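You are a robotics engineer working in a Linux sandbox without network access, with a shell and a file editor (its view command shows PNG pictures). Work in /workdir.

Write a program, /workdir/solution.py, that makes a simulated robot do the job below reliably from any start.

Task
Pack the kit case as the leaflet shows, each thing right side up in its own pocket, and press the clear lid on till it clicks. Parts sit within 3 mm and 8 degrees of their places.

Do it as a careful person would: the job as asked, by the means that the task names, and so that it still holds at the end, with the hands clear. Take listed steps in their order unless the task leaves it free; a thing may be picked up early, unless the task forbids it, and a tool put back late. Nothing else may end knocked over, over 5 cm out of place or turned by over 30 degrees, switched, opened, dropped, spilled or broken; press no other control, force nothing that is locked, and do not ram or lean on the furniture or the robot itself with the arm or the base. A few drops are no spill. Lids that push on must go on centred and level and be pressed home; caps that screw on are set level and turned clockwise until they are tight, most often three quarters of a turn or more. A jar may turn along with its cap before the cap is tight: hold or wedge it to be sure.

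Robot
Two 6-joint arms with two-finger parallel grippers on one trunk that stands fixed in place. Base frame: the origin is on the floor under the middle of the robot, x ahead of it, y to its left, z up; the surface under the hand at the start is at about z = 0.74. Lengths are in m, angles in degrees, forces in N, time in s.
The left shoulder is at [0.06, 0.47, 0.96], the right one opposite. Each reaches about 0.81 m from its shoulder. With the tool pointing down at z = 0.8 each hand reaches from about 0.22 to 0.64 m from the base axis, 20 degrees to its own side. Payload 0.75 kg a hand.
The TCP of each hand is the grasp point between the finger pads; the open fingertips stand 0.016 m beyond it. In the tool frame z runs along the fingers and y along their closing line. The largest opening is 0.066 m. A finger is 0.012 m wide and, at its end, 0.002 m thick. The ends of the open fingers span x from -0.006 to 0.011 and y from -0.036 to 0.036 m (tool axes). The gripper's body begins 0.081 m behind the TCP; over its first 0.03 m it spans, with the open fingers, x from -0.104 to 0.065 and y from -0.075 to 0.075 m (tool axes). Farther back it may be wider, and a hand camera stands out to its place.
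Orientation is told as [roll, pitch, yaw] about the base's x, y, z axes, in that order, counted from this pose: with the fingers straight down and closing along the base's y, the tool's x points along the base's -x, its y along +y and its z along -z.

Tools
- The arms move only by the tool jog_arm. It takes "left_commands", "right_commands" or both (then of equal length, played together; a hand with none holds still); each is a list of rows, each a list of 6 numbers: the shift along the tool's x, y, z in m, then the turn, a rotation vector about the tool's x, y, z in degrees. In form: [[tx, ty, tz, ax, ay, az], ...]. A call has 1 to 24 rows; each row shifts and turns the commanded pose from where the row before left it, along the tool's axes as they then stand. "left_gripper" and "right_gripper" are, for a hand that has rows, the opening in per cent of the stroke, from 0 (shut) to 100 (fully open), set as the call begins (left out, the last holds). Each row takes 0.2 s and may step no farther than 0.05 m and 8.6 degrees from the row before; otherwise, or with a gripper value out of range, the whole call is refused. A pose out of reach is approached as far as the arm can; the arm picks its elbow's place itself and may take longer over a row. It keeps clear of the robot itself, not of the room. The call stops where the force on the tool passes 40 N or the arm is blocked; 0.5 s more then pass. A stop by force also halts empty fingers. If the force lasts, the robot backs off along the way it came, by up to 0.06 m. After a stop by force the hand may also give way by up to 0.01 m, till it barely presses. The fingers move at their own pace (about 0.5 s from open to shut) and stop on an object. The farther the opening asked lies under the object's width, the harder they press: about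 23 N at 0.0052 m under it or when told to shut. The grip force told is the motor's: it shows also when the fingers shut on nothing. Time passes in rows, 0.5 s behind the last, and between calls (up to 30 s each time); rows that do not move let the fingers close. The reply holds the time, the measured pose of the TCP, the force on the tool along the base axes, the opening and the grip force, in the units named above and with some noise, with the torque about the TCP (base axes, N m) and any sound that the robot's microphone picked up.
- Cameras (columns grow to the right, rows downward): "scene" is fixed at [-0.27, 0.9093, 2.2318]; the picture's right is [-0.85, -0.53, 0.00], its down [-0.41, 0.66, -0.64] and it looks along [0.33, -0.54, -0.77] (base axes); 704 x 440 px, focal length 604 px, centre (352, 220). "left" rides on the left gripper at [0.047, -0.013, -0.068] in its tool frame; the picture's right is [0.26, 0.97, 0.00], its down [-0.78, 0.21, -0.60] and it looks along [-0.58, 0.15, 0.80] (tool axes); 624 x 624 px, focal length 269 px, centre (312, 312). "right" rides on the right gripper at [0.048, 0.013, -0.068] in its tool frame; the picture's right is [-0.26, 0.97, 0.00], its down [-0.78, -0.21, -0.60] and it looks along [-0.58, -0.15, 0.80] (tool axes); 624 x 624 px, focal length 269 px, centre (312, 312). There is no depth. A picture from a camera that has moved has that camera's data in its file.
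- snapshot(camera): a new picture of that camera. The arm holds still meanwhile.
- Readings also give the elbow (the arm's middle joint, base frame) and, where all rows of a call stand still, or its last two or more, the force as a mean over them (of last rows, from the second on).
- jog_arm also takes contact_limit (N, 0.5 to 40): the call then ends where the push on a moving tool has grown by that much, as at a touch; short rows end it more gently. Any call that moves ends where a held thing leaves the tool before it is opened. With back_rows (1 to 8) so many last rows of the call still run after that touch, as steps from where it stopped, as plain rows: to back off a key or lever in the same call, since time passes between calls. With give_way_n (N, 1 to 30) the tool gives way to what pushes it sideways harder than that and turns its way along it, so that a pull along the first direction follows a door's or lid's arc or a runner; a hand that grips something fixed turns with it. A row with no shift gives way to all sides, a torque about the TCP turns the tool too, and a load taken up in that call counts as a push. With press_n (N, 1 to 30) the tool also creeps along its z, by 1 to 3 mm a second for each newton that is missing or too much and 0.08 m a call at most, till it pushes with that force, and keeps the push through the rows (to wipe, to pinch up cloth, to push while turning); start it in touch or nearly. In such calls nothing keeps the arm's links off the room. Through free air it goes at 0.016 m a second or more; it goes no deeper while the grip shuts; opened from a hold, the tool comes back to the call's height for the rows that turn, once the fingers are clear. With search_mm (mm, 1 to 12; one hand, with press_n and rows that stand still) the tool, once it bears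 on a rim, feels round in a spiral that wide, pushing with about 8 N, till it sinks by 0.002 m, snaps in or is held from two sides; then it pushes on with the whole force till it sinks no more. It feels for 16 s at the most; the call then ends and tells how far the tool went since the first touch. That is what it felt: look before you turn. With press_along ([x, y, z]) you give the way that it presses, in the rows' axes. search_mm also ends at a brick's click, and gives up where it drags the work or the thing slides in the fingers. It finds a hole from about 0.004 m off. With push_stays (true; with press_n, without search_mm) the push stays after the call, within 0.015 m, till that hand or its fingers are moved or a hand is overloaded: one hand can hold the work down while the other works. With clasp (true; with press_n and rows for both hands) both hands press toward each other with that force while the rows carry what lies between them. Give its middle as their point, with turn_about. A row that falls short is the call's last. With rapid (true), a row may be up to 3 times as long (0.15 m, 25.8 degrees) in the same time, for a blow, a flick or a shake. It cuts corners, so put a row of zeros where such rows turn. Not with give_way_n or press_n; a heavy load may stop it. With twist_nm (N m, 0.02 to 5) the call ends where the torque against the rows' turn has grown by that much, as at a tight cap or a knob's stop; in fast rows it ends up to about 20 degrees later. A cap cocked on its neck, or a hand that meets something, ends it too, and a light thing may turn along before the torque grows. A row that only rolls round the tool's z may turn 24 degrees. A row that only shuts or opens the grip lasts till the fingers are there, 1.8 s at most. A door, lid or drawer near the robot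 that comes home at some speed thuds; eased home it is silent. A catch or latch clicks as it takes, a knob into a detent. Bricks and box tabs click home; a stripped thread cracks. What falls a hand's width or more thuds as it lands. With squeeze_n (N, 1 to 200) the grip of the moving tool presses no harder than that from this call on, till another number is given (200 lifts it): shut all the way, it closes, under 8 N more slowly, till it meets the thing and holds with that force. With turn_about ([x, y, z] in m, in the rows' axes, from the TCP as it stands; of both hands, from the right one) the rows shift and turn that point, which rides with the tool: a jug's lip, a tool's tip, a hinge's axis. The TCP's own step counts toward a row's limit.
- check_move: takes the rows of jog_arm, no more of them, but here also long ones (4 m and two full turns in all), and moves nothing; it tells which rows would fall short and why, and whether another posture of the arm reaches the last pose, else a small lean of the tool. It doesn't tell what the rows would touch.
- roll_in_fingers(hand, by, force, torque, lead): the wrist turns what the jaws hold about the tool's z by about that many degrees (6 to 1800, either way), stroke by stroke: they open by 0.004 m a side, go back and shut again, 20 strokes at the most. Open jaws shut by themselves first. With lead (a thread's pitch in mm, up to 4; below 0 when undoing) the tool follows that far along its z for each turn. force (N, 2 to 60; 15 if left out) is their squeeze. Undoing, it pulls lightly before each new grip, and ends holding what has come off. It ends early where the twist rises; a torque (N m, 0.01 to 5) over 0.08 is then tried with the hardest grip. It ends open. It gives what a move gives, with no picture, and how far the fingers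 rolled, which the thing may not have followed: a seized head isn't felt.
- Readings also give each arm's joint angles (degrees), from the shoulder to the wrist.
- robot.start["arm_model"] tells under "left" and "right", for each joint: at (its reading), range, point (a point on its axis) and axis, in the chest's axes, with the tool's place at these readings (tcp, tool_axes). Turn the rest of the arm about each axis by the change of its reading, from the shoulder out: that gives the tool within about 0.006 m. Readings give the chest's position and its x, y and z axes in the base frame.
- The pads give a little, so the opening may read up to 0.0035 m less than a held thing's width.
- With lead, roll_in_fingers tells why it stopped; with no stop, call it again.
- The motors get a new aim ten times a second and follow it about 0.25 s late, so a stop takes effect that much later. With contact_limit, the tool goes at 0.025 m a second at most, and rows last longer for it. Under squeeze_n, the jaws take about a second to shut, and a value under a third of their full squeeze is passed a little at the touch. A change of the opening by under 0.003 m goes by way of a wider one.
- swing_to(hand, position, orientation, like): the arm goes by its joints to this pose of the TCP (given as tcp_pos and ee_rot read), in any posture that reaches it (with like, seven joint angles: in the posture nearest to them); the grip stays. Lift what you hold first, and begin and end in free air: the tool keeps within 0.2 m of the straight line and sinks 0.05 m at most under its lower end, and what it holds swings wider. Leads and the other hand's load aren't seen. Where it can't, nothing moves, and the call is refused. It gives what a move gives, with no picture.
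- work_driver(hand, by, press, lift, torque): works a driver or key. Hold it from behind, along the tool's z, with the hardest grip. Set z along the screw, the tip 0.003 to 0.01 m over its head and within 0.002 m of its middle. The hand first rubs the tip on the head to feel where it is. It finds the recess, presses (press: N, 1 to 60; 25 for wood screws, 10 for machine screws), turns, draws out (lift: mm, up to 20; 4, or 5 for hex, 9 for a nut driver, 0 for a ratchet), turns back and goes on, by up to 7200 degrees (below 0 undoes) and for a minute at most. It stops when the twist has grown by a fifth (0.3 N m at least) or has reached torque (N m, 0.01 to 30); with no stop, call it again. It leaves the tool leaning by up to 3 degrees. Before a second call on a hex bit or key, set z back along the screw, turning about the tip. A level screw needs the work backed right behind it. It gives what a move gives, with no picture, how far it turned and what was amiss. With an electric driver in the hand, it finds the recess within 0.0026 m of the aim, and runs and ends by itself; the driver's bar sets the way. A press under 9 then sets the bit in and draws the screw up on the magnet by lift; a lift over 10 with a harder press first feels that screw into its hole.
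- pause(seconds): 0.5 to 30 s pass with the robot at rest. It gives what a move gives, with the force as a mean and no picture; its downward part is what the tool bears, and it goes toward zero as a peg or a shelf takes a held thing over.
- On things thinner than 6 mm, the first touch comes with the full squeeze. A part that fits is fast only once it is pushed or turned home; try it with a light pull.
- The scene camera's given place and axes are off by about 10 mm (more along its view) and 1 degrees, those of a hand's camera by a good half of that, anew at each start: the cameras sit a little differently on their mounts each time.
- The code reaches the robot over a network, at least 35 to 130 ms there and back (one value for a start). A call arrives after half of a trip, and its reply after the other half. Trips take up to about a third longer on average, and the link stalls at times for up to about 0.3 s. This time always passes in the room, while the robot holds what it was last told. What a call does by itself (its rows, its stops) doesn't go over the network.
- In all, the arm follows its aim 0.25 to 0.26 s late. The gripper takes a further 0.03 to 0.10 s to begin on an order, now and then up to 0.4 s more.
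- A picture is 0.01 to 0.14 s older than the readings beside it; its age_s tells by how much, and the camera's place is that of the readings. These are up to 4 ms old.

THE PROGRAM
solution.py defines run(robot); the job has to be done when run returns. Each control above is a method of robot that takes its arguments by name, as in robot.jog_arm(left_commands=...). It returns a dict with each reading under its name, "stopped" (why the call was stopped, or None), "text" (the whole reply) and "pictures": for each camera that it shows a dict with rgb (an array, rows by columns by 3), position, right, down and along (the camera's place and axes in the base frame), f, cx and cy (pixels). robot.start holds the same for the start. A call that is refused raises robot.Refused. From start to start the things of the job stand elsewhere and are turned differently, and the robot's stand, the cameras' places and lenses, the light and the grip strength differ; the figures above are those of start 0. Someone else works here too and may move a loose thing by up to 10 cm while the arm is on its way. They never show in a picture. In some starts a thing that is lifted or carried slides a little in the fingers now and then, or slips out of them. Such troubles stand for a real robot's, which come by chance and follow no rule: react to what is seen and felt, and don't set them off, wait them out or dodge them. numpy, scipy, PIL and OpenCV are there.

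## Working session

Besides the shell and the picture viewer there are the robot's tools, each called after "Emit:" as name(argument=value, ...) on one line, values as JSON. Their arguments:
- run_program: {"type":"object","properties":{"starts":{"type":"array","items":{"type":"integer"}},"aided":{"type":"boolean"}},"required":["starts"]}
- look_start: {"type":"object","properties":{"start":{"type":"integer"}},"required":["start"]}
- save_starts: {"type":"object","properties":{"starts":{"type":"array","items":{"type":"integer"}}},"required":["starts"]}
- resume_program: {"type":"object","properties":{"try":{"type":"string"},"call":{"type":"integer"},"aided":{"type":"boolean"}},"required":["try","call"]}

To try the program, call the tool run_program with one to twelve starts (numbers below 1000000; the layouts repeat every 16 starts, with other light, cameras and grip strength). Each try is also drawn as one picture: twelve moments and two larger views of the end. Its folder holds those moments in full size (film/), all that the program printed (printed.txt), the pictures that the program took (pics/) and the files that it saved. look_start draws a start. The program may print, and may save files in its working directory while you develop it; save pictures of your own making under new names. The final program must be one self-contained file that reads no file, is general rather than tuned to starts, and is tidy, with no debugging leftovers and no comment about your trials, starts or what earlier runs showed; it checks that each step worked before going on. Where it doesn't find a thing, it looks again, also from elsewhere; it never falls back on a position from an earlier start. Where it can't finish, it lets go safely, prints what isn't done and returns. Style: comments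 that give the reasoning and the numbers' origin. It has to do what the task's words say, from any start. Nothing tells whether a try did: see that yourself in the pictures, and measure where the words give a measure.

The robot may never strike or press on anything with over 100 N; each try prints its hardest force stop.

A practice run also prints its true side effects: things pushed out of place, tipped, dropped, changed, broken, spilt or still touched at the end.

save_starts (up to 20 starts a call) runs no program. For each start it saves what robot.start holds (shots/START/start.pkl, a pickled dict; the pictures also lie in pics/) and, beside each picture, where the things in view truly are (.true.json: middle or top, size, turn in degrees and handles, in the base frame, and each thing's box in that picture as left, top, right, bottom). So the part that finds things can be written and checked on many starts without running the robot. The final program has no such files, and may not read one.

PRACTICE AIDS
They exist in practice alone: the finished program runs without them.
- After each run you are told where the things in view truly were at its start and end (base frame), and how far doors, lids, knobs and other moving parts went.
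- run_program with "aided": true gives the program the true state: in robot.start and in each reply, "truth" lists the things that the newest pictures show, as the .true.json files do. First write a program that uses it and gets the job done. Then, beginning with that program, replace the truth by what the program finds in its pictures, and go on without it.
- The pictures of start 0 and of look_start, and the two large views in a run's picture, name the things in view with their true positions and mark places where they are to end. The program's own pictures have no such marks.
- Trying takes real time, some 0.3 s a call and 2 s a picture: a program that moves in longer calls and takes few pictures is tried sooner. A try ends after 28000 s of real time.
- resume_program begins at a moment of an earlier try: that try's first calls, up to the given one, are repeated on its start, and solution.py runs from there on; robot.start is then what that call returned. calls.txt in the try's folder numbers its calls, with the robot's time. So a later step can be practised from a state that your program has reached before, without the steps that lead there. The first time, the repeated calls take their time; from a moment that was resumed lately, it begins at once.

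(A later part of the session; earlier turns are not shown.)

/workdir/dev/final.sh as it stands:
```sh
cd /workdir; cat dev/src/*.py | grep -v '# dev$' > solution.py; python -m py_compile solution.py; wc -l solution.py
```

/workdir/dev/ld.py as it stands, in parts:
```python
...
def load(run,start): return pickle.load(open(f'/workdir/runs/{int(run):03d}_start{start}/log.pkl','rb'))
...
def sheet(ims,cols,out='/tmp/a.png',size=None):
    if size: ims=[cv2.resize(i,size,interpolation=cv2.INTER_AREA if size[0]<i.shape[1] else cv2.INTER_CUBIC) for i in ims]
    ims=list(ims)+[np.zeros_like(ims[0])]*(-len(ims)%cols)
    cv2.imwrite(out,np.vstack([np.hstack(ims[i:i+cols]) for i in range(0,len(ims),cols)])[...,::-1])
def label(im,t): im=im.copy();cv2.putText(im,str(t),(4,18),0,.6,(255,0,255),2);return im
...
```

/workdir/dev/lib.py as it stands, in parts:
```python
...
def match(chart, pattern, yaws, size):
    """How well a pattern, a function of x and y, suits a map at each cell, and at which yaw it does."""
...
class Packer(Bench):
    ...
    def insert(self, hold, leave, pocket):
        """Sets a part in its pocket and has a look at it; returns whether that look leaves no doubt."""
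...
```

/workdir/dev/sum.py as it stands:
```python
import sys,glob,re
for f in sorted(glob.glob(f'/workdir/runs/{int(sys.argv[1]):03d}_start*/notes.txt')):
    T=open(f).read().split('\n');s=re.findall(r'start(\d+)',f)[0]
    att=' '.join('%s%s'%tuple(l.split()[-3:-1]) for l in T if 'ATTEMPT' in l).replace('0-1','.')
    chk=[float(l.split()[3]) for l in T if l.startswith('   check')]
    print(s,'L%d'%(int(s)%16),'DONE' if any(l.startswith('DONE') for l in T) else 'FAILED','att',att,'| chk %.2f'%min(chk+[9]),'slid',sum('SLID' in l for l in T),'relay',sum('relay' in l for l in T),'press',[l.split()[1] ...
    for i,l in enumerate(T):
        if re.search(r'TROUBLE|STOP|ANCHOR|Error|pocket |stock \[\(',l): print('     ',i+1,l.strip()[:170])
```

View /workdir/runs/034_start1010/film.png

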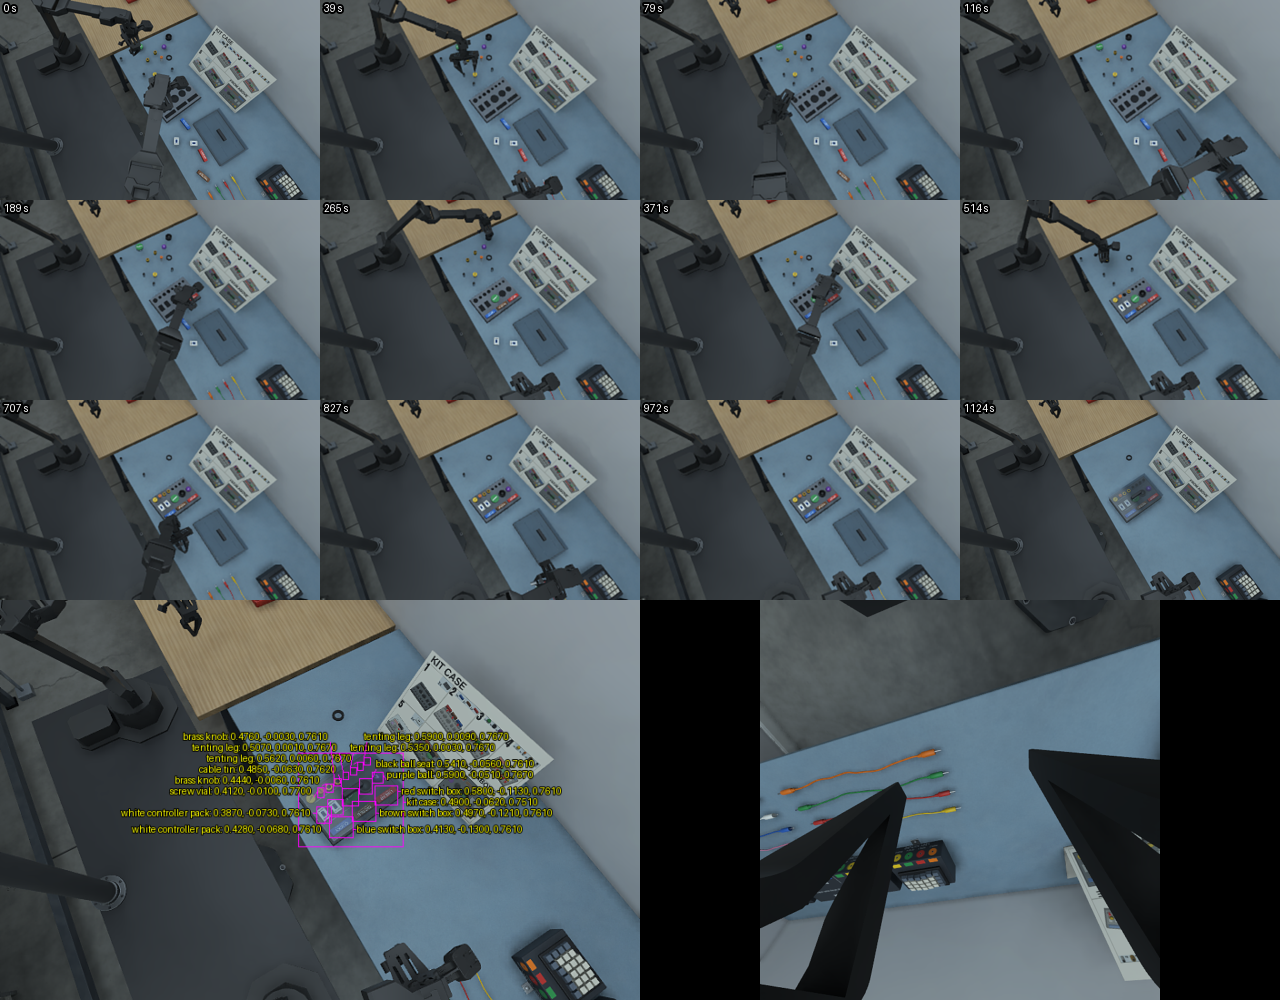

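```bash
cd /workdir && awk '$2>640' runs/034_start1010/calls.txt | awk '{printf "%s:%s%s ", $1, int($2), substr($4,1,2)} END{print ""}' | fold -w 200; ls runs/034_start1010/pics | tail -6; cat runs/034_start1010/pics/$(ls runs/034_start1010/pics | grep json | tail -1)
```

```text
464:640jo 465:644jo 466:644sn 467:646jo 468:646sn 469:648jo 470:648sn 471:650jo 472:650sn 473:654jo 474:654sn 475:657jo 476:657sn 477:660jo 478:660sn 479:662jo 480:662sn 481:671jo 482:676jo 483:676sn 
484:679jo 485:679sn 486:682jo 487:682sn 488:685jo 489:685sn 490:694jo 491:696jo 492:696sn 493:698jo 494:698sn 495:699jo 496:699sn 497:706jo 498:707jo 499:707sn 500:709jo 501:710jo 502:711jo 503:713jo 
504:716jo 505:716sn 506:718jo 507:718sn 508:720jo 509:720sn 510:723jo 511:723sn 512:726jo 513:726sn 514:729jo 515:729sn 516:733jo 517:733sn 518:735jo 519:735sn 520:737jo 521:741jo 522:741sn 523:743jo 
524:743sn 525:745jo 526:745sn 527:748jo 528:748sn 529:752jo 530:752sn 531:754jo 532:754sn 533:758jo 534:758sn 535:760jo 536:760sn 537:766jo 538:772jo 539:772jo 540:773sn 541:774jo 542:775jo 543:775sn 
544:777jo 545:777sn 546:782jo 547:783jo 548:783sn 549:785jo 550:786jo 551:786sn 552:787jo 553:788jo 554:790jo 555:791jo 556:792jo 557:793jo 558:796jo 559:797jo 560:799jo 561:800sn 562:801jo 563:803jo 
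564:804jo 565:805sw 566:807jo 567:810jo 568:810sn 569:812jo 570:812sn 571:814jo 572:814sn 573:817jo 574:817sn 575:821jo 576:821sn 577:823jo 578:823sn 579:827jo 580:827sn 581:829jo 582:829sn 583:831jo 
584:835jo 585:835sn 586:837jo 587:837sn 588:839jo 589:839sn 590:842jo 591:842sn 592:845jo 593:845sn 594:848jo 595:848sn 596:851jo 597:852sn 598:854jo 599:854sn 600:859jo 601:864jo 602:864sn 603:866jo 
604:866sn 605:868jo 606:869jo 607:870jo 608:872jo 609:872sw 610:874jo 611:876jo 612:876sn 613:878jo 614:878sn 615:880jo 616:880sn 617:884jo 618:884sn 619:887jo 620:887sn 621:890jo 622:890sn 623:894jo 
624:894sn 625:896jo 626:896sn 627:898jo 628:902jo 629:902sn 630:904jo 631:904sn 632:906jo 633:906sn 634:910jo 635:910sn 636:913jo 637:913sn 638:915jo 639:915sn 640:919jo 641:919sn 642:921jo 643:921sn 
644:927jo 645:932jo 646:932sn 647:935jo 648:936jo 649:937jo 650:938jo 651:939jo 652:941jo 653:942jo 654:942sn 655:944jo 656:945jo 657:946jo 658:946sn 659:948jo 660:949jo 661:949sn 662:950jo 663:950sn 
664:953jo 665:953sn 666:955jo 667:955sn 668:956jo 669:958jo 670:959jo 671:960jo 672:962jo 673:962jo 674:962sn 675:964jo 676:965jo 677:967jo 678:967sn 679:972jo 680:976jo 681:976sn 682:978jo 683:979jo 
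684:979sn 685:980jo 686:980sn 687:985jo 688:985sn 689:986jo 690:986sn 691:988jo 692:989jo 693:990jo 694:992jo 695:992jo 696:993sn 697:994jo 698:995jo 699:996jo 700:998jo 701:998sn 702:1003jo 703:1003s
n 704:1005jo 705:1005sn 706:1006jo 707:1006sn 708:1012jo 709:1013jo 710:1013sn 711:1015jo 712:1016jo 713:1017jo 714:1017sn 715:1018jo 716:1020jo 717:1021jo 718:1022jo 719:1024jo 720:1025jo 721:1028jo 
722:1028jo 723:1029sn 724:1030jo 725:1031jo 726:1033jo 727:1033sn 728:1036jo 729:1036sn 730:1038jo 731:1038sn 732:1040jo 733:1040sn 734:1043jo 735:1043sn 736:1046jo 737:1046sn 738:1049jo 739:1049sn 74
0:1052jo 741:1052sn 742:1055jo 743:1055sn 744:1057jo 745:1061jo 746:1061sn 747:1063jo 748:1063sn 749:1065jo 750:1065sn 751:1068jo 752:1069sn 753:1072jo 754:1072sn 755:1075jo 756:1075sn 757:1078jo 758:
1078sn 759:1080jo 760:1081sn 761:1087jo 762:1087sn 763:1089jo 764:1089sn 765:1091jo 766:1091sn 767:1096jo 768:1097jo 769:1097sn 770:1099jo 771:1100jo 772:1101jo 773:1101sn 774:1103jo 775:1104jo 776:11
05jo 777:1107jo 778:1108jo 779:1109jo 780:1112jo 781:1112jo 782:1112sn 783:1115jo 784:1116sw 785:1117jo 786:1119jo 787:1123jo 
825_right.json
825_right.png
829_right.json
829_right.png
838_right.json
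838_right.png
{"position": [0.4292, -0.054, 0.8798], "right": [0.0331, 0.9994, -0.0019], "down": [0.7022, -0.022, 0.7118], "along": [0.7113, -0.025, -0.7025], "f": 269.1, "cx": 312.0, "cy": 312.0, "age_s": 0.117}
```

```bash
cd /workdir && grep -c snapshot runs/034_start1010/calls.txt; ls runs/034_start1010/pics | grep png | awk '{printf "%s ", $1}' | sed 's/.png//g;s/_right/r/g;s/_left/l/g' | fold -w 200; echo; cat dev/ld.py
```

```text
274
000l 000r 000_scene 007l 010l 012l 015l 017l 019l 022l 025l 027l 030l 032l 035l 037l 039l 042l 044l 047l 049l 052l 056r 058r 061r 063r 066r 068r 071r 074r 076r 079r 081r 084r 086r 088r 091r 093r 095r 
098r 100r 104r 108r 110r 114r 117r 121r 126r 128r 131r 133r 135r 137r 143r 147r 150r 152r 156r 158r 161r 163r 170r 175r 178l 181l 183l 186l 188l 197l 201l 204l 207l 209l 211l 214l 222r 225r 227r 229r 
231r 236r 242r 245l 247l 249l 253l 260r 265r 267r 269r 271r 273r 280r 284r 286r 288r 290r 292r 295r 302r 307r 310r 313r 315r 319r 321r 328r 332r 336l 339l 341l 343l 345l 351l 354l 356l 358l 361l 363l 
365l 372l 376l 378l 380l 383l 385l 389l 397l 401l 403l 406l 408l 410l 412l 421l 423l 432l 436l 438l 441l 443l 445l 448l 456l 460l 463r 467r 469r 471r 475r 483r 489r 494r 496r 498r 500r 502r 504r 507r 
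509r 512l 514l 516l 518l 520l 522l 524l 526l 530r 532r 534r 536r 539r 541r 543r 547r 553r 555r 557r 559r 561r 563r 565r 567r 570l 572l 575l 577l 579l 581l 583l 585l 589r 592r 594r 597r 601r 611r 618r 
620r 622r 624r 626r 628r 631r 633r 636l 638l 640l 642l 644l 646l 648l 650l 653r 655r 664r 666r 668r 670r 672r 674r 676r 678r 681l 683l 685l 687l 689l 691l 694l 696l 699r 707r 711r 714r 716r 718r 720r 
727r 731r 735l 738l 740l 742l 744l 750l 755l 757l 759l 761l 764l 768l 778l 782l 784l 786l 788l 790l 792l 794l 796l 798l 801r 803r 805r 807r 809r 811r 814r 816r 818r 820r 822r 825r 829r 838r 
import sys;sys.path.insert(0,'/workdir/dev')
from lib import *
import lib;lib.note=lambda *a:None
def wrapped(a,p=2*np.pi): return (a+p/2)%p-p/2
import lib,pickle,glob,time
np.set_printoptions(precision=2,suppress=True,linewidth=200)
class _A(Arm):
    def __init__(s,side,mount,errors): s.side,s.read_mount,s.errors=side,mount,errors
def load(run,start): return pickle.load(open(f'/workdir/runs/{int(run):03d}_start{start}/log.pkl','rb'))
def view(L,i,final=True):
    d=L['views'][i];v=View.__new__(View);v.arm=_A(d['side'],d['mount'],L['errors'][d['side']] if final and 'errors' in L else d['errors'])
    v.joints=d['joints'];v.rgb=cv2.imdecode(d['png'],1);v.focal=269.1;v.centre=np.array([311.5,311.5]);v.gap=d['gap'];v._paints={};v.arm.mat_colour=L.get('mat',{}).get(d['side']);v.index=i;v.update();v.d=d;return v
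def sheet(ims,cols,out='/tmp/a.png',size=None):
    if size: ims=[cv2.resize(i,size,interpolation=cv2.INTER_AREA if size[0]<i.shape[1] else cv2.INTER_CUBIC) for i in ims]
    ims=list(ims)+[np.zeros_like(ims[0])]*(-len(ims)%cols)
    cv2.imwrite(out,np.vstack([np.hstack(ims[i:i+cols]) for i in range(0,len(ims),cols)])[...,::-1])
def label(im,t): im=im.copy();cv2.putText(im,str(t),(4,18),0,.6,(255,0,255),2);return im
def masked(v,m=None):
    im=v.rgb.copy();c,_=cv2.findContours(v.open if m is None else m,cv2.RETR_LIST,cv2.CHAIN_APPROX_NONE);cv2.drawContours(im,c,-1,(0,255,0),1);return im
def old(run,tags,L):
    out=[]
    for l in pickle.load(open(f'/workdir/runs/{run:03d}_start0/log.pkl','rb')):
        if l['tag'] in tags:
            m=[d['mount'] for d in L['views'] if d['side']==l['h']][0]
            out.append(View(_A(l['h'],m,L['errors'][l['h']]),l['pic'],l['rd'][l['h']+'_finger_gap']))
    return out
KINDS={'red switch box':RED,'brown switch box':BROWN,'blue switch box':BLUE,'white controller pack':PACK,'purple ball':BALL,'black ball seat':SEAT,'cable tin':TIN,'tenting leg':LEG,'brass knob':KNOB,'screw vial':VIAL,'lube pot':LUBE}
import json
def truth(s,L=None):
    T=[]
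    for k in (s%16,(s-116)%16+116):
      for f in sorted(glob.glob(f'/workdir/shots/{k}/pics/*.true.json')):
        d=json.load(open(f));T+=(d if isinstance(d,list) else d.get('things',d))
    if L: T+=L['truth'] or []
    if L and 'scene' in L: T+=L['scene'].get('truth') or []
    U=[]
    for t in T:
        if not any(u['name']==t['name'] and np.abs(np.subtract(u['centre'],t['centre'])).max()<.006 for u in U):U.append(t)
    return U
def true_parts(s,L):
    T=truth(s,L);c=[t for t in T if t['name']=='kit case'][0]
    W=L['case']@inverse(level_pose(*c['centre'][:2],FOAM_TOP,c['yaw']*DEG))
    return [(KINDS[t['name']],W@level_pose(*t['centre'][:2],TABLE,t['yaw']*DEG+(np.pi/2 if 'pack' in t['name'] else 0))) for t in T if t['name'] in KINDS]
def crop(v,P,kind,size=130,draw=True,span=1.1,im=None):
    c=carry(P,[[0,0,kind.height/2]])[0];u=v.project(c);r=max(kind.length,kind.height*1.2)*span/np.linalg.norm(c-v.camera[:3,3])*269*.75
    k=size/2/r;M=np.array([[k,0,size/2-k*u[0]],[0,k,size/2-k*u[1]]]);o=cv2.warpAffine(v.rgb if im is None else im,M,(size,size),flags=cv2.INTER_CUBIC)
    if draw:
        for p in v.project(carry(P,part_outline(kind,(inverse(P)@v.camera)[:3,3])[:,:3]))@M[:,:2].T+M[:,2]:
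            x,y=p.round().astype(int)
            if 0<=x<size and 0<=y<size:o[y,x]=(255,0,255)
    return o
def visible(v,P,kind,far=.3):
    X=carry(P,body_points(kind));return sample(v.open,v.project(X)[None]).all() and np.linalg.norm(P[:2,3]-v.camera[:2,3])<far
KN={k.name:k for k in vars(lib).values() if isinstance(k,Kind)}
def subject(v):
    st=v.d['state']
    if 'hold' in st: return KN[st['hold'][0]],v.tool@st['hold'][1]
    if 'part' in st: return KN[st['part'][0]],st['part'][1]
def runs_of(L,tag):
    out=[];prev=None
    for i,d in enumerate(L['views']):
        if d['tag']==tag:
            if prev==i-1: out[-1].append(i)
            else: out.append([i])
            prev=i
    return out
def rebuild(L,idx):
    V=[view(L,i) for i in idx];st=L['views'][idx[-1]]['state']
    arms=[_A(side,[d['mount'] for d in L['views'] if d['side']==side][0],L['errors'][side]) for side in SIDES]
    sc=Scene();sc.case.place=st['case'];sc.leaflet=L.get('leaflet')
    for p,f in zip(sc.case.pockets,st['filled']):p.tried=f
    sc.take_stock(V);return sc,arms,V
def loud(): lib.note=lambda *a:print(*[np.round(x,2) if isinstance(x,(np.ndarray,float)) else x for x in a])
```

```bash
cd /workdir && cat > dev/t64.py <<'E'
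import sys;sys.path.insert(0,'/workdir/dev')
from ld import *
run=sys.argv[1];ims=[]
for n in sys.argv[2:]:
    f=glob.glob(f'/workdir/runs/{run}/pics/{int(n):03d}_[lr]*.png')[0]
    j=json.load(open(f[:-4]+'.json'));print(n,j['position'],j['along'])
    ims.append(label(cv2.imread(f)[:440,70:554,::-1],n))
sheet(ims,4,size=(360,327))
E
python dev/t64.py 034_start1010 543 547 553 589 592 594 597 601 611 653 655 699
```

```text
543 [0.5, -0.0855, 0.8022] [0.5287, 0.8169, -0.2307]
547 [0.3558, -0.3198, 0.8759] [0.1419, -0.2054, -0.9683]
553 [0.5359, -0.1587, 0.989] [0.555, 0.6453, -0.525]
589 [0.3542, -0.271, 0.8377] [0.1334, -0.9039, -0.4064]
592 [0.3544, -0.2703, 0.8063] [0.1331, -0.9018, -0.4111]
594 [0.3546, -0.2705, 0.8066] [0.1331, -0.9016, -0.4116]
597 [0.4868, -0.0145, 0.8687] [0.8775, 0.3342, -0.3441]
601 [0.4843, -0.0149, 0.8346] [0.872, 0.3388, -0.3533]
611 [0.4828, -0.0143, 0.8633] [0.8737, 0.3383, -0.3495]
653 [0.5012, -0.0335, 0.8894] [0.7055, 0.5823, -0.4039]
655 [0.5002, -0.0353, 0.8411] [0.6987, 0.5721, -0.4294]
699 [0.2946, 0.0008, 0.8412] [0.3871, 0.81, -0.4404]
```

View /tmp/a.png

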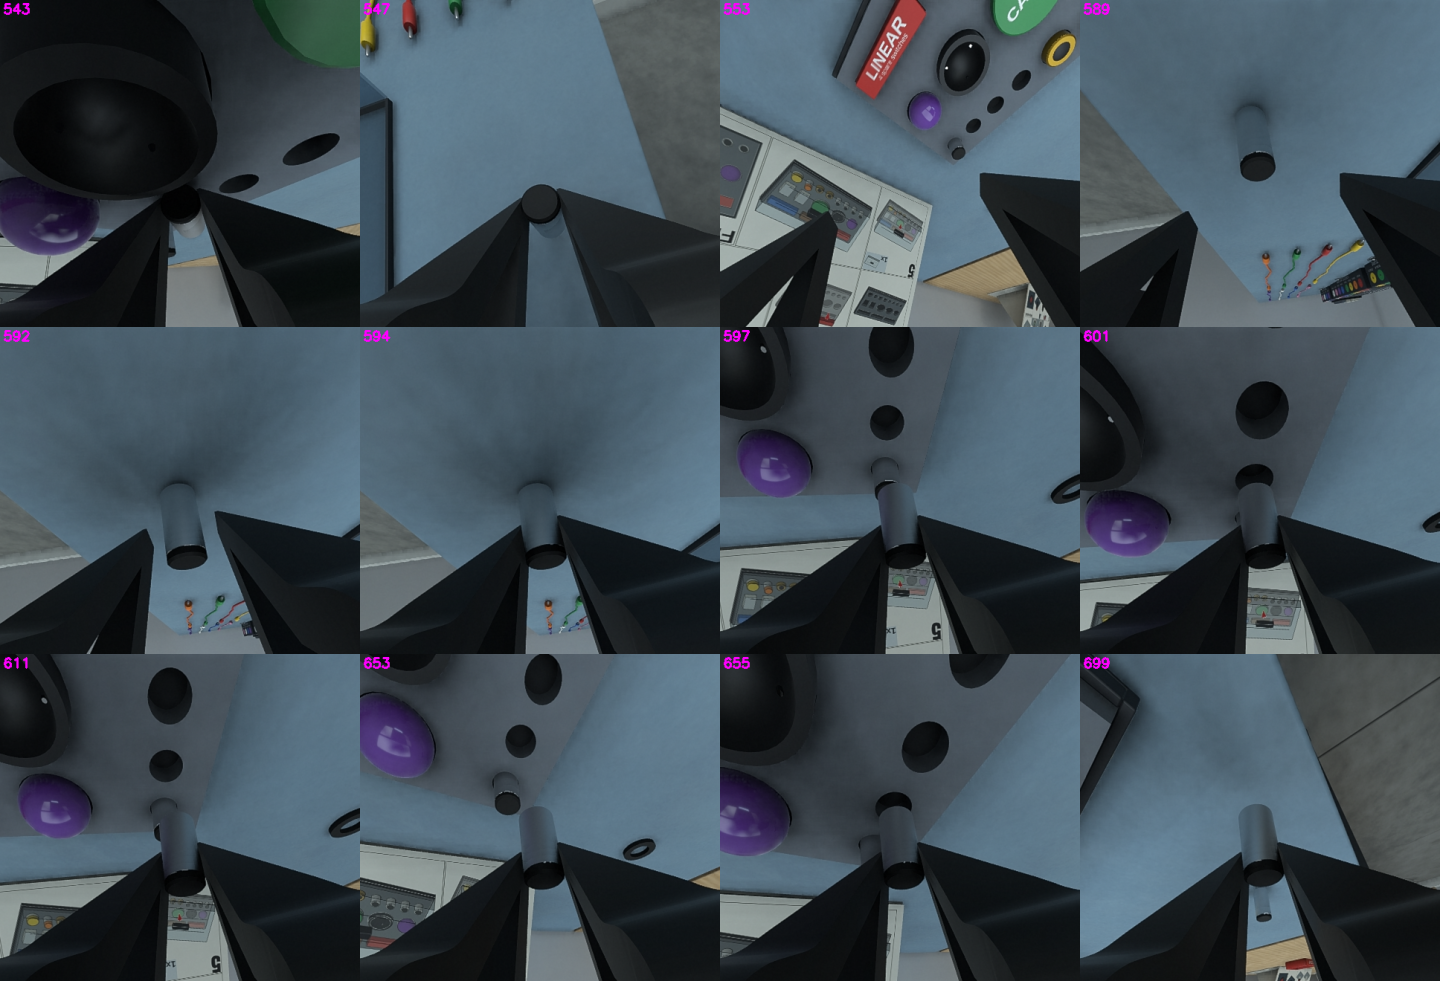

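```bash
cd /workdir && sh dev/mk.sh dev/rec.py dev/e8.py && cat dev/src/70_plan.py
```

```text
# ---------------------------------------------------------------- choosing a grasp
# Far places are reached only with the fingers leaning outward. A part keeps the lean that it was
# taken with, so one lean has to suit both ends; where none does, it is set down on the way.

PAD = np.array([3, 0, 10]) * MM  # the spot on the pads that is put on the part: 6 mm from the tips
TILTS = np.arange(-30, 56, 5) * DEG
HOVER = 0.05                     # over a grasp: high enough to see under the part that is held
SPARE_AT_PICK, SPARE_AT_RELEASE = 14 * MM, 5 * MM  # opening beyond the part's width
LEAST_DEPTH = 4.5 * MM           # a foot that reads so deep is in its pocket, not on the lip
RELAY_COST, ROLL_COST = 3, 1.5   # of a stop on the way, and of each degree that a part goes in rolled


def grip_height(kind):
    """Of PAD over the part's foot: near the top, as the lower half sinks into the pocket."""
    if kind is BALL:
        return kind.height / 2
    return kind.height - (11 * MM if kind is LID else 6 * MM + 0.35 * (kind.height - 22 * MM))


def span(kind, grasps):
    """The size of a part between the fingers."""
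    return kind.sizes[np.abs(grasps[..., :3, 1]).argmax(-1)]


def opening(kind, grasps, spare):
    return np.minimum(span(kind, grasps) + spare, FULL_GAP)


def along_pads(grasps):
    """The part's level axis that runs along the pads."""
    return np.cross(grasps[..., :3, 1], [0, 0, 1])


def pad_order(grasp):
    """Sorts three shifts and three turns, as for a part held by its width, for one held by this grasp."""
    return [1, 0, 2, 4, 3, 5] if abs(grasp[0, 1]) > 0.7 else [0, 1, 2, 3, 4, 5]


def sink_depth(kind, grasps):
    """How deep a part can go into its pocket while the fingertips stay 1.5 mm over the foam."""
    tips = carry(grasps, [(x, 0, FINGER[0, 0]) for x in FINGER[0, 1:3]])[..., 2].min(-1)
    lower = np.abs(grasps[..., 2, 1]) * opening(kind, grasps, SPARE_AT_RELEASE) / 2  # one tip is, if the hand is rolled
    return np.minimum(tips - lower - 1.5 * MM, POCKET_DEPTH - MM)


def ways_of(kind):
    """The ways to hold a part, each the tool's pose in its frame, and a cost for each.

    If need be, a box is taken off its middle, nearer by, and a pack by its ends.
    """
    ways = [(0, 0, 0)] + [(-15 * MM, 0, 1)] * (kind in BOXES) + [(0, 90 * DEG, 2)] * (kind is PACK)
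    shift, heading, cost = np.repeat(ways, len(TILTS), 0).T
    tilt = np.tile(TILTS, len(ways))
    grasps = pose(np.outer(shift, [1, 0, 0]) + [0, 0, grip_height(kind)], hand_rotation(heading, tilt)) @ pose(-PAD)
    return grasps, cost + (tilt / (45 * DEG)) ** 2


def turns_of(kind, grasps, rolls):
    """By grasp, the turns that leave a part as it is, each rolled about the grip; and a cost for each.

    The pads square up a part that they meet rolled, so it ends up in the fingers all the same.
    """
    heading, roll = (a.ravel() * DEG for a in np.meshgrid(np.arange(0, 360, 10 if kind.round else 180), rolls))
    grip = pose([0, 0, grip_height(kind)])
    rolled = grip @ pose(rotation=turn(along_pads(grasps)[:, None] * roll[:, None])) @ inverse(grip)
    return pose(rotation=about_z(heading)) @ rolled, np.abs(roll) / DEG * 0.7


def grasp_costs(arm, tools, terrain, gaps, slack):
    """How awkward each of the tool poses is; infinite where out of reach or in something's way."""
    costs = np.full(tools.shape[:-2], np.inf)
    fine = tools[..., 2, 2] < -0.5  # leaning farther, the housing meets the table
    q = arm.joints_for(tools[fine])
    room = np.minimum(leeway(arm.side, q), leeway(arm.side, arm.joints_for(raised(tools[fine], HOVER)))) + slack
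    fine[fine], q, room = room > 0, q[room > 0], room[room > 0]
    # A hand that looks outward has its camera on the free side and its wrist far from any end.
    costs[fine] = (0.2 * q[:, 5] ** 2 + 0.5 * q[:, 3] ** 2 + (35 * DEG / q[:, 2]) ** 4
                   + 3 / (1 + room / (2 * DEG)) ** 1.5)
    for gap in np.unique(gaps):
        costs[fine & (gaps == gap)] += terrain.crowding(carry(tools[fine & (gaps == gap)], gripper_points(gap)))
    return costs


def best_turns(arms, terrain, kind, places, grasps, spare, slack=0.0, rolls=(0,)):
    """By arm and grasp, the least cost of that grasp at a place, and the turn that has it."""
    turns, turn_costs = turns_of(kind, grasps, rolls)
    tools, gaps = places @ turns @ grasps[:, None], opening(kind, grasps[:, None], spare)
    costs = turn_costs + np.array([grasp_costs(arm, tools, terrain, gaps, slack) for arm in arms])
    return costs.min(2), turns[np.arange(len(grasps)), costs.argmin(2)]


def picks(arms, terrain, part, grasps):
    rolls = (0,) if part.kind.round else (0, -8, 8, -16, 16)
    return best_turns(arms, terrain, part.kind, part.place, grasps, SPARE_AT_PICK, rolls=rolls)


def placings(arms, terrain, kind, goal, grasps, slack):
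    """By arm and grasp, the least cost of setting a part in with that grasp, and the turn that has it.

    The hand can lean only along a block's sides. Where that does not reach, the block goes in
    rolled and drops level: its play allows for 8 degrees, which bring the wrist 28 mm nearer.
    """
    costs, turns = [], []
    for roll in (0,) if kind.round or kind is LID else (0, -4, 4, -8, 8):
        rolled = pose(rotation=turn(along_pads(grasps) * roll * DEG))
        short = (POCKET_DEPTH - sink_depth(kind, rolled @ grasps)) * (kind is not LID)
        goals = raised(goal, short)[:, None]
        cost, leave = best_turns(arms, terrain, kind, goals, rolled @ grasps, SPARE_AT_RELEASE, slack)
        costs.append(np.where(short > POCKET_DEPTH - LEAST_DEPTH, np.inf, cost + ROLL_COST * abs(roll)))
        turns.append(leave @ rolled)
    # Setting a part in is the delicate end: the more the hand leans, the worse it sees and pushes.
    lean = np.arccos(-grasps[:, 2, 2].clip(-1, 1))
    return 1.3 * np.min(costs, 0) + (lean / (22 * DEG)) ** 2, np.choose(np.argmin(costs, 0)[..., None, None], turns)


def soon_hemmed_in(arms, scene, part):
    """Whether a part can be taken now, but hardly once the packed parts stand in the hand's way."""
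    if reach_to(part.place) < 0.66:
        return False  # so near, the hand is free to stand upright
    grasps, _ = ways_of(part.kind)
    now, later = (picks(arms, scene.terrain([part], full), part, grasps)[0].min() for full in (False, True))
    return later > now + 2 * RELAY_COST


class Move:
    """An arm takes a part at place @ take @ grasp and lets it go at goal @ leave @ grasp.

    spot is the goal where that is only a stop on the way; spare is how wide the fingers come down.
    """

    def __init__(self, cost, arm, grasp, take, leave, spot, spare=SPARE_AT_PICK):
        self.cost, self.arm, self.grasp = cost, arm, grasp
        self.take, self.leave, self.spot, self.spare = take, leave, spot, spare


def all_ways(kind):
    """Grasps on a part from all round, across each of its sizes that the fingers can span."""
    around = about_y(np.arange(0, 360, 10) * DEG)
    around = np.r_[around, about_z(np.pi) @ around]
    across = [(kind.width, (0, 0, 0)), (kind.height, (90, 0, 0))] + [(kind.length, (0, 0, 90))] * (not kind.round)
    # The spot near the top is for a part that is stuck in a pocket.
    middles = grid((0, -24, 24) if kind in BOXES else 0, 0, kind.height / 2 / MM)
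    spots = np.r_[middles, [(0, 0, kind.height - 6 * MM)]][:, None]
    # 3 mm short of the middle, the fingertips clear the table even beside the thinnest part.
    return np.reshape([pose(spots, turn(np.multiply(way, DEG)) @ around) @ pose(-PAD - [0, 0, 3 * MM])
                       for size, way in across if size + SPARE_AT_PICK <= FULL_GAP], (-1, 4, 4))


def can_be_taken(arms, scene, part, without):
    """Whether some hand could take a part if the others named were away."""
    terrain, grasps = scene.terrain([part] + without), ways_of(part.kind)[0] if part.upright else all_ways(part.kind)
    return np.isfinite(best_turns(arms, terrain, part.kind, part.place, grasps, SPARE_AT_PICK)[0].min())


def plan_righting(arms, scene, part):
    """The first of the moves that stand a fallen or hemmed-in part up in the open; else None.

    The hand leans from -40 to 55 degrees, so a move can turn a part by a quarter about the line
    that the fingers close on. Worth is what it still takes from a place to get the part upright.
    """
    kind, terrain, held = part.kind, scene.terrain([part]), isinstance(part, Hold)
    grasps = np.r_[[inverse(part.grip)], all_ways(kind)] if held else all_ways(kind)
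    size = (np.hypot(*TRAY) if kind is LID else kind.sizes.max()) + 50 * MM
    spots = [place[:2, 3] for place, in scene.free_places(terrain, size, size) if 0.25 < reach_to(place) < 0.55]
    turns = [about_z(yaw * DEG) @ stance for stance in stances(kind) for yaw in range(0, 360, 45)]
    places = np.array([round_middle(kind, [*spot, TABLE + np.abs(rotation[2]) @ kind.sizes / 2], rotation)
                       for spot in spots[::len(spots) // 14 + 1] for rotation in turns])
    if not len(places):
        return None
    gaps = opening(kind, grasps, SPARE_AT_PICK)
    costs = np.array([[grasp_costs(arm, place @ grasps, terrain, gaps, 0) for arm in arms] for place in places])
    # The less the hand leans and the nearer the middle it grips, the better.
    costs += (grasps[:, :3, 2] @ places[:, 2, :3].T + 1).T[:, None]
    costs += np.linalg.norm(carry(grasps, [PAD])[:, 0] - [0, 0, kind.height / 2], axis=1) / (12 * MM)
    worth = np.where(places[:, 2, 2] > 0.5, 0, np.inf)
    for _ in range(3):
        onward = (costs + worth[:, None, None]).min(0)
        worth = np.minimum(worth, (costs + onward).min((1, 2)) + 3 * RELAY_COST)
    ends = costs + worth[:, None, None]
    for spare in (SPARE_AT_PICK, SPARE_AT_PICK / 2):
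        if held:
            start, turns = np.full(ends.shape[1:], np.inf), np.tile(np.eye(4), ends.shape[1:] + (1, 1))
            start[arms.index(part.arm), 0] = 0
        else:
            start, turns = best_turns(arms, terrain, kind, part.place, grasps, spare)
        total = start + ends
        end, k, way = np.unravel_index(total.argmin(), total.shape)
        if np.isfinite(total.min()):
            note('   righting', spare / MM, start[k, way], costs[end, k, way], worth[end], 'to lean', lean_of(places[end]) / DEG, 'tilt', np.arcsin((places[end] @ grasps[way])[2, 0]) / DEG, 'span', span(kind, grasps[way]) / MM)  # dev
            return Move(total.min(), arms[k], grasps[way], turns[k, way], np.eye(4), places[end], spare)
    return None


def plan_move(arms, scene, part, direct=True):
    """The best next move of a part, to its goal (if direct) or to a spot between; else None.

    The part stands somewhere, or is a Hold, whose arm and grasp are given.
    """
    if not part.upright:
        return plan_righting(arms, scene, part)
    kind, terrain, held = part.kind, scene.terrain([part]), isinstance(part, Hold)
    grasps, way_costs = ways_of(kind)
    if held:
        grasps, way_costs = np.r_[grasps, [inverse(part.grip)]], np.r_[way_costs, 0]

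    def best(start, end, spot=None):
        total = start[0] + end[0] + way_costs
        k, way = np.unravel_index(total.argmin(), total.shape)
        return Move(total[k, way], arms[k], grasps[way], start[1][k, way], end[1][k, way], spot)

    end = placings(arms, terrain, kind, scene.goal(kind), grasps, held * DEG)
    if held:
        start = np.full(end[0].shape, np.inf), end[1]
        start[0][arms.index(part.arm), -1] = 0
    else:
        start = picks(arms, terrain, part, grasps)
    move = best(start, end)
    move.cost += 0 if direct else np.inf
    least = (start[0] + way_costs).min() + (end[0] + way_costs).min() + RELAY_COST
    if move.cost > least + 1:
        # A part that is to wait there must leave its neighbours room to be taken.
        margin = (15 if kind is scene.next_kind else 40) * MM
        sizes = np.full(2, np.hypot(*TRAY)) if kind is LID else kind.sizes[:2]
        spots = scene.free_places(terrain, *sizes + 2 * margin, np.arange(0, 1 if kind.round else 180, 30) * DEG)
        spots.sort(key=lambda places: max(np.linalg.norm(places[0, :2, 3] - SHOULDER[side][:2]) for side in SIDES))
        for places in spots[:12] + spots[12:200:4]:
            for place in places:
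                between = best_turns(arms, terrain, kind, place, grasps, SPARE_AT_PICK)
                first = best(start, between, place)
                first.cost += best(between, end).cost + RELAY_COST
                if first.cost < move.cost:
                    move = first
            if move.cost < least + 2:
                break
    if np.isfinite(move.cost):
        return move
    return None if kind is LID else plan_righting(arms, scene, part)


# ---------------------------------------------------------------- the way through the air

def sweep(arm, start, end, speed=0.035):
    """Joint angles that change evenly from start to end, about speed metres and 7 degrees a row."""
    apart = np.linalg.norm(forward(arm.side, end)[:3, 3] - forward(arm.side, start)[:3, 3])
    count = int(max(np.abs(end - start).max() / (7 * DEG), apart / speed)) + 1
    return [start + (end - start) * k / count for k in range(1, count + 1)]


def route(arm, goal, terrain, points):
    """The lowest way to a tool pose that keeps points (tool axes) 15 mm above all things.

    Straight up, across, and straight down; where the leaflet juts into the sweep, or the height
    is out of reach, the arm draws in toward its shoulder on the way. If it can, it also stays
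    above the tallest part, as one may have been moved into the way unseen.
    """
    def lifted(tool, level):
        tools = raised(tool, np.linspace(0, max(0, level - tool[2, 3]), 8))
        return tools[np.cumprod(leeway(arm.side, arm.joints_for(tools[1:])) > -2 * DEG).sum()]

    start, options = arm.tool, []
    for extra in np.arange(0, 0.3, 0.01):
        level = min(start[2, 3], goal[2, 3]) + extra
        ends = [lifted(end, level) for end in (start, goal)]
        first, last = (arm.joints_for(end) for end in ends)
        for draw_in in (0, 0.05, 0.12):
            stops = [first, last]
            for share in (0.15, 0.85) if draw_in else ():
                middle = arm.true_pose(first + (last - first) * share)
                inward = (SHOULDER[arm.side] - middle[:3, 3]) * [1, 1, 0]
                middle = raised(pose(inward / np.linalg.norm(inward) * draw_in) @ middle, max(0, level - middle[2, 3]))
                stops.insert(-1, arm.joints_for(middle))
            checked = np.array([first] + [q for a, b in zip(stops, stops[1:]) for q in sweep(arm, a, b, 0.015)])
            room = leeway(arm.side, checked)
            if room.min() >= min(-3 * DEG, room[0]):
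                swept = carry(arm.true_pose(checked), points)
                lack = max(15 * MM - terrain.headroom(swept).min(), 0)
                low = max(TABLE + VIAL.height + 10 * MM - swept[..., 2].min(), 0)
                options.append((round(lack + 0.1 * low, 4), extra + draw_in, lack, ends, stops))
        if any(option[0] == 0 for option in options):
            break
    _, _, lack, ends, stops = min(options, key=lambda option: option[:2], default=(0, 0, np.inf, 0, 0))
    if lack > 15 * MM:
        raise Trouble(f"the {arm.side} arm has no clear way")
    up = arm.straight(ends[0]) if ends[0][2, 3] > start[2, 3] + MM else []
    down = arm.straight(goal, start=ends[1]) if ends[1][2, 3] > goal[2, 3] + MM else []
    return up + [q for a, b in zip(stops, stops[1:]) for q in sweep(arm, a, b)] + down
```

Emit:
run_program(starts=[1010], aided=true)

```text
start 1010: the program ran to its end; ended at 730 s after 527 calls; force stops 0; side effects: none; picture: runs/035_start1010/film.png
truly, at the start (base frame, m): kit case middle [0.488, -0.063, 0.751], turned -173.0 degrees; red switch box middle [0.445, -0.419, 0.751], turned -95.0 degrees; brown switch box middle [0.387, -0.508, 0.751], turned 109.0 degrees; blue switch box middle [0.456, -0.225, 0.751], turned -84.0 degrees; white controller pack middle [0.436, -0.341, 0.751], turned 59.0 degrees; white controller pack middle [0.359, -0.283, 0.751], turned -32.0 degrees; purple ball middle [0.617, 0.292, 0.757], turned -141.0 degrees; black ball seat middle [0.687, 0.348, 0.751], turned 38.0 degrees; cable tin middle [0.473, 0.373, 0.752], turned 159.0 degrees; tenting leg middle [0.422, 0.086, 0.757], turned 9.0 degrees; tenting leg middle [0.398, 0.172, 0.757], turned 144.0 degrees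; tenting leg middle [0.573, 0.115, 0.757], turned -107.0 degrees; tenting leg middle [0.324, 0.346, 0.757], turned 23.0 degrees; brass knob middle [0.473, 0.26, 0.751], turned -163.0 degrees; brass knob middle [0.544, 0.285, 0.751], turned 27.0 degrees; screw vial middle [0.555, 0.22, 0.76], turned -91.0 degrees
truly, at the end (base frame, m): kit case middle [0.489, -0.06, 0.751], turned -173.0 degrees; red switch box middle [0.58, -0.11, 0.761], turned -173.0 degrees; brown switch box middle [0.497, -0.119, 0.761], turned -173.0 degrees; blue switch box middle [0.412, -0.13, 0.761], turned -173.0 degrees; white controller pack middle [0.387, -0.072, 0.761], turned -173.0 degrees; white controller pack middle [0.427, -0.067, 0.761], turned 6.0 degrees; purple ball middle [0.591, -0.048, 0.767], turned 145.0 degrees; black ball seat middle [0.541, -0.053, 0.761], turned -36.0 degrees; cable tin middle [0.483, -0.06, 0.762], turned -160.0 degrees; tenting leg middle [0.562, 0.01, 0.767], turned -5.0 degrees; tenting leg middle [0.534, 0.007, 0.767], turned -159.0 degrees; tenting leg middle [0.589, 0.014, 0.767], turned -101.0 degrees; tenting leg middle [0.506, 0.003, 0.767], turned 100.0 degrees; brass knob middle [0.444, -0.005, 0.761], turned -132.0 degrees; brass knob middle [0.476, -0.001, 0.761], turned -6.0 degrees; screw vial middle [0.411, -0.008, 0.77], turned -83.0 degrees
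```

```bash
cd /workdir && cat > solution.py <<'E'
def run(robot):
    print(robot.start["text"])
    r = robot.jog_arm(right_commands=[[0]*6]*3)
    print([r[k] for k in r if k.startswith("right") and ("force" in k or "joint" in k)])
E
python dev/sum.py 35
```

```text
1010 L2 DONE att 00 00 00 01 00 . 00 00 01 00 00 00 10 00 00 01 00 | chk 0.83 slid 2 relay 2 press ['8', '13']
      361 pocket tenting leg True 0.55 0.56 0.52 0.54 [2.0 -1.5 0.8]
```

Emit:
resume_program(try="034_start1010", call=564)

```text
start 1010: the program ran to its end; ended at 806 s after 1 calls; force stops 1, the hardest at 40 N; side effects: kc leg0 is still touched; picture: runs/036_start1010/film.png
truly, at the start (base frame, m): kit case middle [0.488, -0.063, 0.751], turned -173.0 degrees; red switch box middle [0.445, -0.419, 0.751], turned -95.0 degrees; brown switch box middle [0.387, -0.508, 0.751], turned 109.0 degrees; blue switch box middle [0.456, -0.225, 0.751], turned -84.0 degrees; white controller pack middle [0.436, -0.341, 0.751], turned 59.0 degrees; white controller pack middle [0.359, -0.283, 0.751], turned -32.0 degrees; purple ball middle [0.617, 0.292, 0.757], turned -141.0 degrees; black ball seat middle [0.687, 0.348, 0.751], turned 38.0 degrees; cable tin middle [0.473, 0.373, 0.752], turned 159.0 degrees; tenting leg middle [0.422, 0.086, 0.757], turned 9.0 degrees; tenting leg middle [0.398, 0.172, 0.757], turned 144.0 degrees; tenting leg middle [0.573, 0.115, 0.757], turned -107.0 degrees; tenting leg middle [0.324, 0.346, 0.757], turned 23.0 degrees; brass knob middle [0.473, 0.26, 0.751], turned -163.0 degrees; brass knob middle [0.544, 0.285, 0.751], turned 27.0 degrees; screw vial middle [0.555, 0.22, 0.76], turned -91.0 degrees
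truly, at the end (base frame, m): kit case middle [0.486, -0.064, 0.751], turned -174.0 degrees; red switch box middle [0.577, -0.115, 0.761], turned -174.0 degrees; brown switch box middle [0.493, -0.124, 0.761], turned -174.0 degrees; blue switch box middle [0.409, -0.132, 0.761], turned -174.0 degrees; white controller pack middle [0.384, -0.075, 0.761], turned -174.0 degrees; purple ball middle [0.587, -0.053, 0.767], turned 135.0 degrees; black ball seat middle [0.538, -0.058, 0.761], turned -36.0 degrees; cable tin middle [0.481, -0.065, 0.762], turned -164.0 degrees; tenting leg middle [0.564, 0.008, 0.808], turned 105.0 degrees; tenting leg middle [0.398, 0.172, 0.757], turned 144.0 degrees; tenting leg middle [0.587, 0.007, 0.767], turned -101.0 degrees; tenting leg middle [0.324, 0.346, 0.757], turned 23.0 degrees; brass knob middle [0.441, -0.008, 0.761], turned -136.0 degrees; brass knob middle [0.473, -0.006, 0.761], turned -6.0 degrees; screw vial middle [0.409, -0.012, 0.77], turned -85.0 degrees; lube pot middle [0.374, -0.015, 0.764], turned 29.0 degrees
time: 804.8
left_tcp_pos: [0.302, 0.523, 1.018]
left_ee_rot: [2.2, 0.0, 2.6]
left_force: [-0.9, -0.2, 0.6]
left_torque: [-0.08, 0.1, -0.01]
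left_finger_gap: 0.0657
left_grasp_force: 0.0
left_joint angles: [-10.6, -20.6, 0.0, 119.1, -2.3, 81.3, -7.7]
left_elbow: [0.011, 0.461, 1.2618]
right_tcp_pos: [0.561, 0.0162, 0.8297]
right_ee_rot: [-3.7, -30.7, 33.6]
right_force: [7.3, 8.5, 2.5]
right_torque: [-0.22, 0.31, -0.08]
right_finger_gap: 0.0147
right_grasp_force: 23.7
right_joint angles: [47.1, 69.2, 0.0, 22.7, -12.2, 59.5, 18.0]
right_elbow: [0.265, -0.2491, 1.0109]
right joints allow a turn about the tool's z of: [150.0, -190.0]
chest position: [0.0002, -0.0001, 0.9597]
chest axes: [[1.0, 0.0, 0.0], [0.0, 1.0, 0.0], [0.0, 0.0, 1.0]]
stops so far: 1, the hardest at 40 N
stopped in row 5 (right hand): the force on the tool passed its limit at 40 N (the readings are from after the stop); the commanded pose is now the measured one
[[7.1, 7.3, 2.2], [7.68, 8.03, 2.06], 23.6, [47.1, 69.2, 0.0, 22.8, -12.2, 59.5, 18.0], [150.0, -190.0]]
```

```bash
cd /workdir && sh dev/final.sh && cat > dev/t65.py <<'E'
import glob,re,numpy as np
rows=[]
for f in sorted(glob.glob('/workdir/runs/0[23]*_start*/notes.txt')):
    T=open(f).read().split('\n');J=None;name=None
    for l in T:
        if re.match(r'[a-z].* (left|right) tilt',l): name=l.split(' tilt')[0];tilt=l.split('tilt ')[1].split()[0]
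        if l.startswith('   move') and ' J ' in l: J=[float(x) for x in re.findall(r'-?\d+\.\d+',l.split(' J ')[1])]
        if J and (l.startswith('   sink') or l.startswith('   bear')):
            m=re.findall(r'\[(-?\d+\.\d+), (-?\d+\.\d+), (-?\d+\.\d+)\]',l)
            if m: rows.append((J[2],np.linalg.norm([float(x) for x in m[0]]),f.split('/')[3],name,tilt))
a=np.array([r[:2] for r in rows])
for lo,hi in ((20,26),(26,30),(30,35),(35,40),(40,50),(50,70),(70,170)):
    s=a[(a[:,0]>=lo)&(a[:,0]<hi),1]
    if len(s):print(lo,hi,len(s),np.percentile(s,[50,90,99,100]).round(1))
print(sorted(set((r[0],)+r[2:] for r in rows if r[0]<31)))
E
python dev/t65.py; grep -n "^tenting\| move" runs/035_start1010/notes.txt | tail -14
```

```text
2294 solution.py
30 35 6 [13.6 29.  30.8 31. ]
35 40 45 [13.2 27.7 31.8 32.3]
40 50 587 [13.3 26.3 32.4 37.9]
50 70 622 [11.  20.6 25.6 28.5]
70 170 535 [ 7.4 14.1 20.2 22.8]
[]
169:   move 1.37 False J [52.4 44.7 77.0 -3.3 55.9 -49.6]
189:   move 0.47 False J [-57.8 55.9 53.4 2.0 64.9 2.7]
209:   move 1.00 False J [-56.7 55.6 53.0 8.3 62.9 -38.6]
227:   move 1.19 False J [-49.3 60.9 45.5 0.7 58.5 1.7]
248:   move 2.13 False J [-54.6 64.4 38.0 10.0 71.2 -56.2]
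265:tenting leg left tilt -35 lean 0 cost 4.70  [569.2 112.6] t 511.80
269:   move 3.70 False J [-41.5 64.9 41.7 0.3 38.2 0.0]
297:tenting leg right tilt -30 lean 0 cost 4.35  [417.4 83.9] t 552.70
302:   move 4.30 False J [44.6 65.2 39.2 -0.6 43.3 -9.5]
318:tenting leg left tilt -25 lean 0 cost 4.01  [394.7 170.7] t 584.80
322:   move 2.79 False J [-48.6 63.7 40.7 14.7 53.4 -34.0]
338:tenting leg left tilt -20 lean 0 cost 3.67  [321.2 345.2] t 614.30
343:   move 2.24 False J [-50.0 62.9 41.3 12.2 57.8 -34.0]
367:   move 0.77 False J [46.0 56.1 45.5 -6.0 72.0 33.5]
```

```bash
cd /workdir && grep -h "^   press" runs/0[23]*_start*/notes.txt | python -c "
import sys,re,numpy as np,collections
d=collections.defaultdict(list);s=collections.Counter()
for l in sys.stdin:
    m=re.findall(r'\[(-?\d+\.\d+), (-?\d+\.\d+), (-?\d+\.\d+)\]',l)
    d[l.split()[1]].append(np.linalg.norm([float(x) for x in m[0]]));s[l.split(']',1)[1].strip()[:90]]+=1
for k,v in d.items():print(k,len(v),np.percentile(v,[50,100]).round(1))
print(s)
"; grep -n "FOAM_TOP\b.*=\|TRAY_RIM.*=\|POCKET_DEPTH.*=" dev/src/40_case.py | head -4; cp -r dev/src dev/src_v7
```

```text
8 32 [11.9 35.5]
13 29 [15.7 28. ]
18 5 [21.  25.3]
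Counter({'': 5, 'snap': 5, '[-5.6, -3.8, 11.4]': 1, '[-7.1, -6.3, 14.6] snap': 1, '[-6.1, -4.7, 10.2]': 1, '[-11.1, -6.6, 15.4]': 1, '[-6.0, -4.4, 20.8] snap': 1, '[-11.1, -11.2, 8.5]': 1, '[1.2, 2.4, 16.8] snap': 1, '[-24.7, -23.6, 9.6]': 1, '[-17.6, -16.4, 14.4] snap': 1, '[0.6, 0.0, 9.7]': 1, '[-4.8, -4.8, 13.0] snap': 1, '[5.6, 6.5, 12.5]': 1, '[-1.0, -0.4, 15.2] snap': 1, '[-2.0, -2.1, 9.3]': 1, '[-0.7, -0.4, 15.7] snap': 1, '[3.2, 0.1, 9.3]': 1, '[4.2, 3.0, 17.2] snap': 1, '[9.0, 12.5, 10.6]': 1, '[1.7, 3.2, 15.5] snap': 1, '[-4.1, -4.4, 10.7]': 1, '[-1.0, -1.9, 15.4] snap': 1, '[2.2, 0.0, 10.5]': 1, '[0.5, -0.3, 14.8] snap': 1, '[1.5, 1.5, 12.6]': 1, '[-4.1, -4.5, 14.3] snap': 1, '[0.2, 1.8, 11.5]': 1, '[-3.2, -1.4, 14.8] snap': 1, '[-2.5, -3.7, 10.5]': 1, '[-3.1, -6.0, 14.7]': 1, '[-9.7, -13.4, 19.1] snap': 1, '[-6.0, -5.5, 11.8]': 1, '[-0.7, 0.8, 6.8] snap': 1, '[1.9, 2.3, 9.9]': 1, '[2.9, 2.7, 14.3] snap': 1, '[0.8, 0.8, 10.4]': 1, '[6.0, 6.0, 16.3] snap': 1, '[-10.7, -6.1, 11.5]': 1, '[-9.6, -5.3, 14.9]': 1, '[-8.1, -3.9, 18.2] snap': 1, '[10.1, 9.8, 10.3]': 1, '[-0.3, -0.8, 15.1] snap': 1, '[-6.4, -6.5, 10.5]': 1, '[-5.1, -5.7, 14.9]': 1, '[-4.8, -4.5, 19.9] snap': 1, '[0.7, 1.2, 9.5]': 1, '[2.6, 1.6, 15.2] snap': 1, '[0.9, 0.0, 9.3]': 1, '[-4.2, -4.7, 14.1] snap': 1, '[3.2, 6.6, 10.9]': 1, '[3.8, 8.0, 15.5] snap': 1, '[-1.1, -0.2, 10.4] snap': 1, '[-0.8, 1.9, 10.5] snap': 1, '[-2.8, -1.9, 11.7]': 1, '[-1.0, -0.6, 15.2] snap': 1, '[-0.3, -2.5, 11.4]': 1, '[-1.2, -3.3, 13.6] snap': 1})
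8:FOAM_TOP, TRAY_RIM, POCKET_DEPTH = TABLE + 22 * MM, TABLE + 12 * MM, 12 * MM
```

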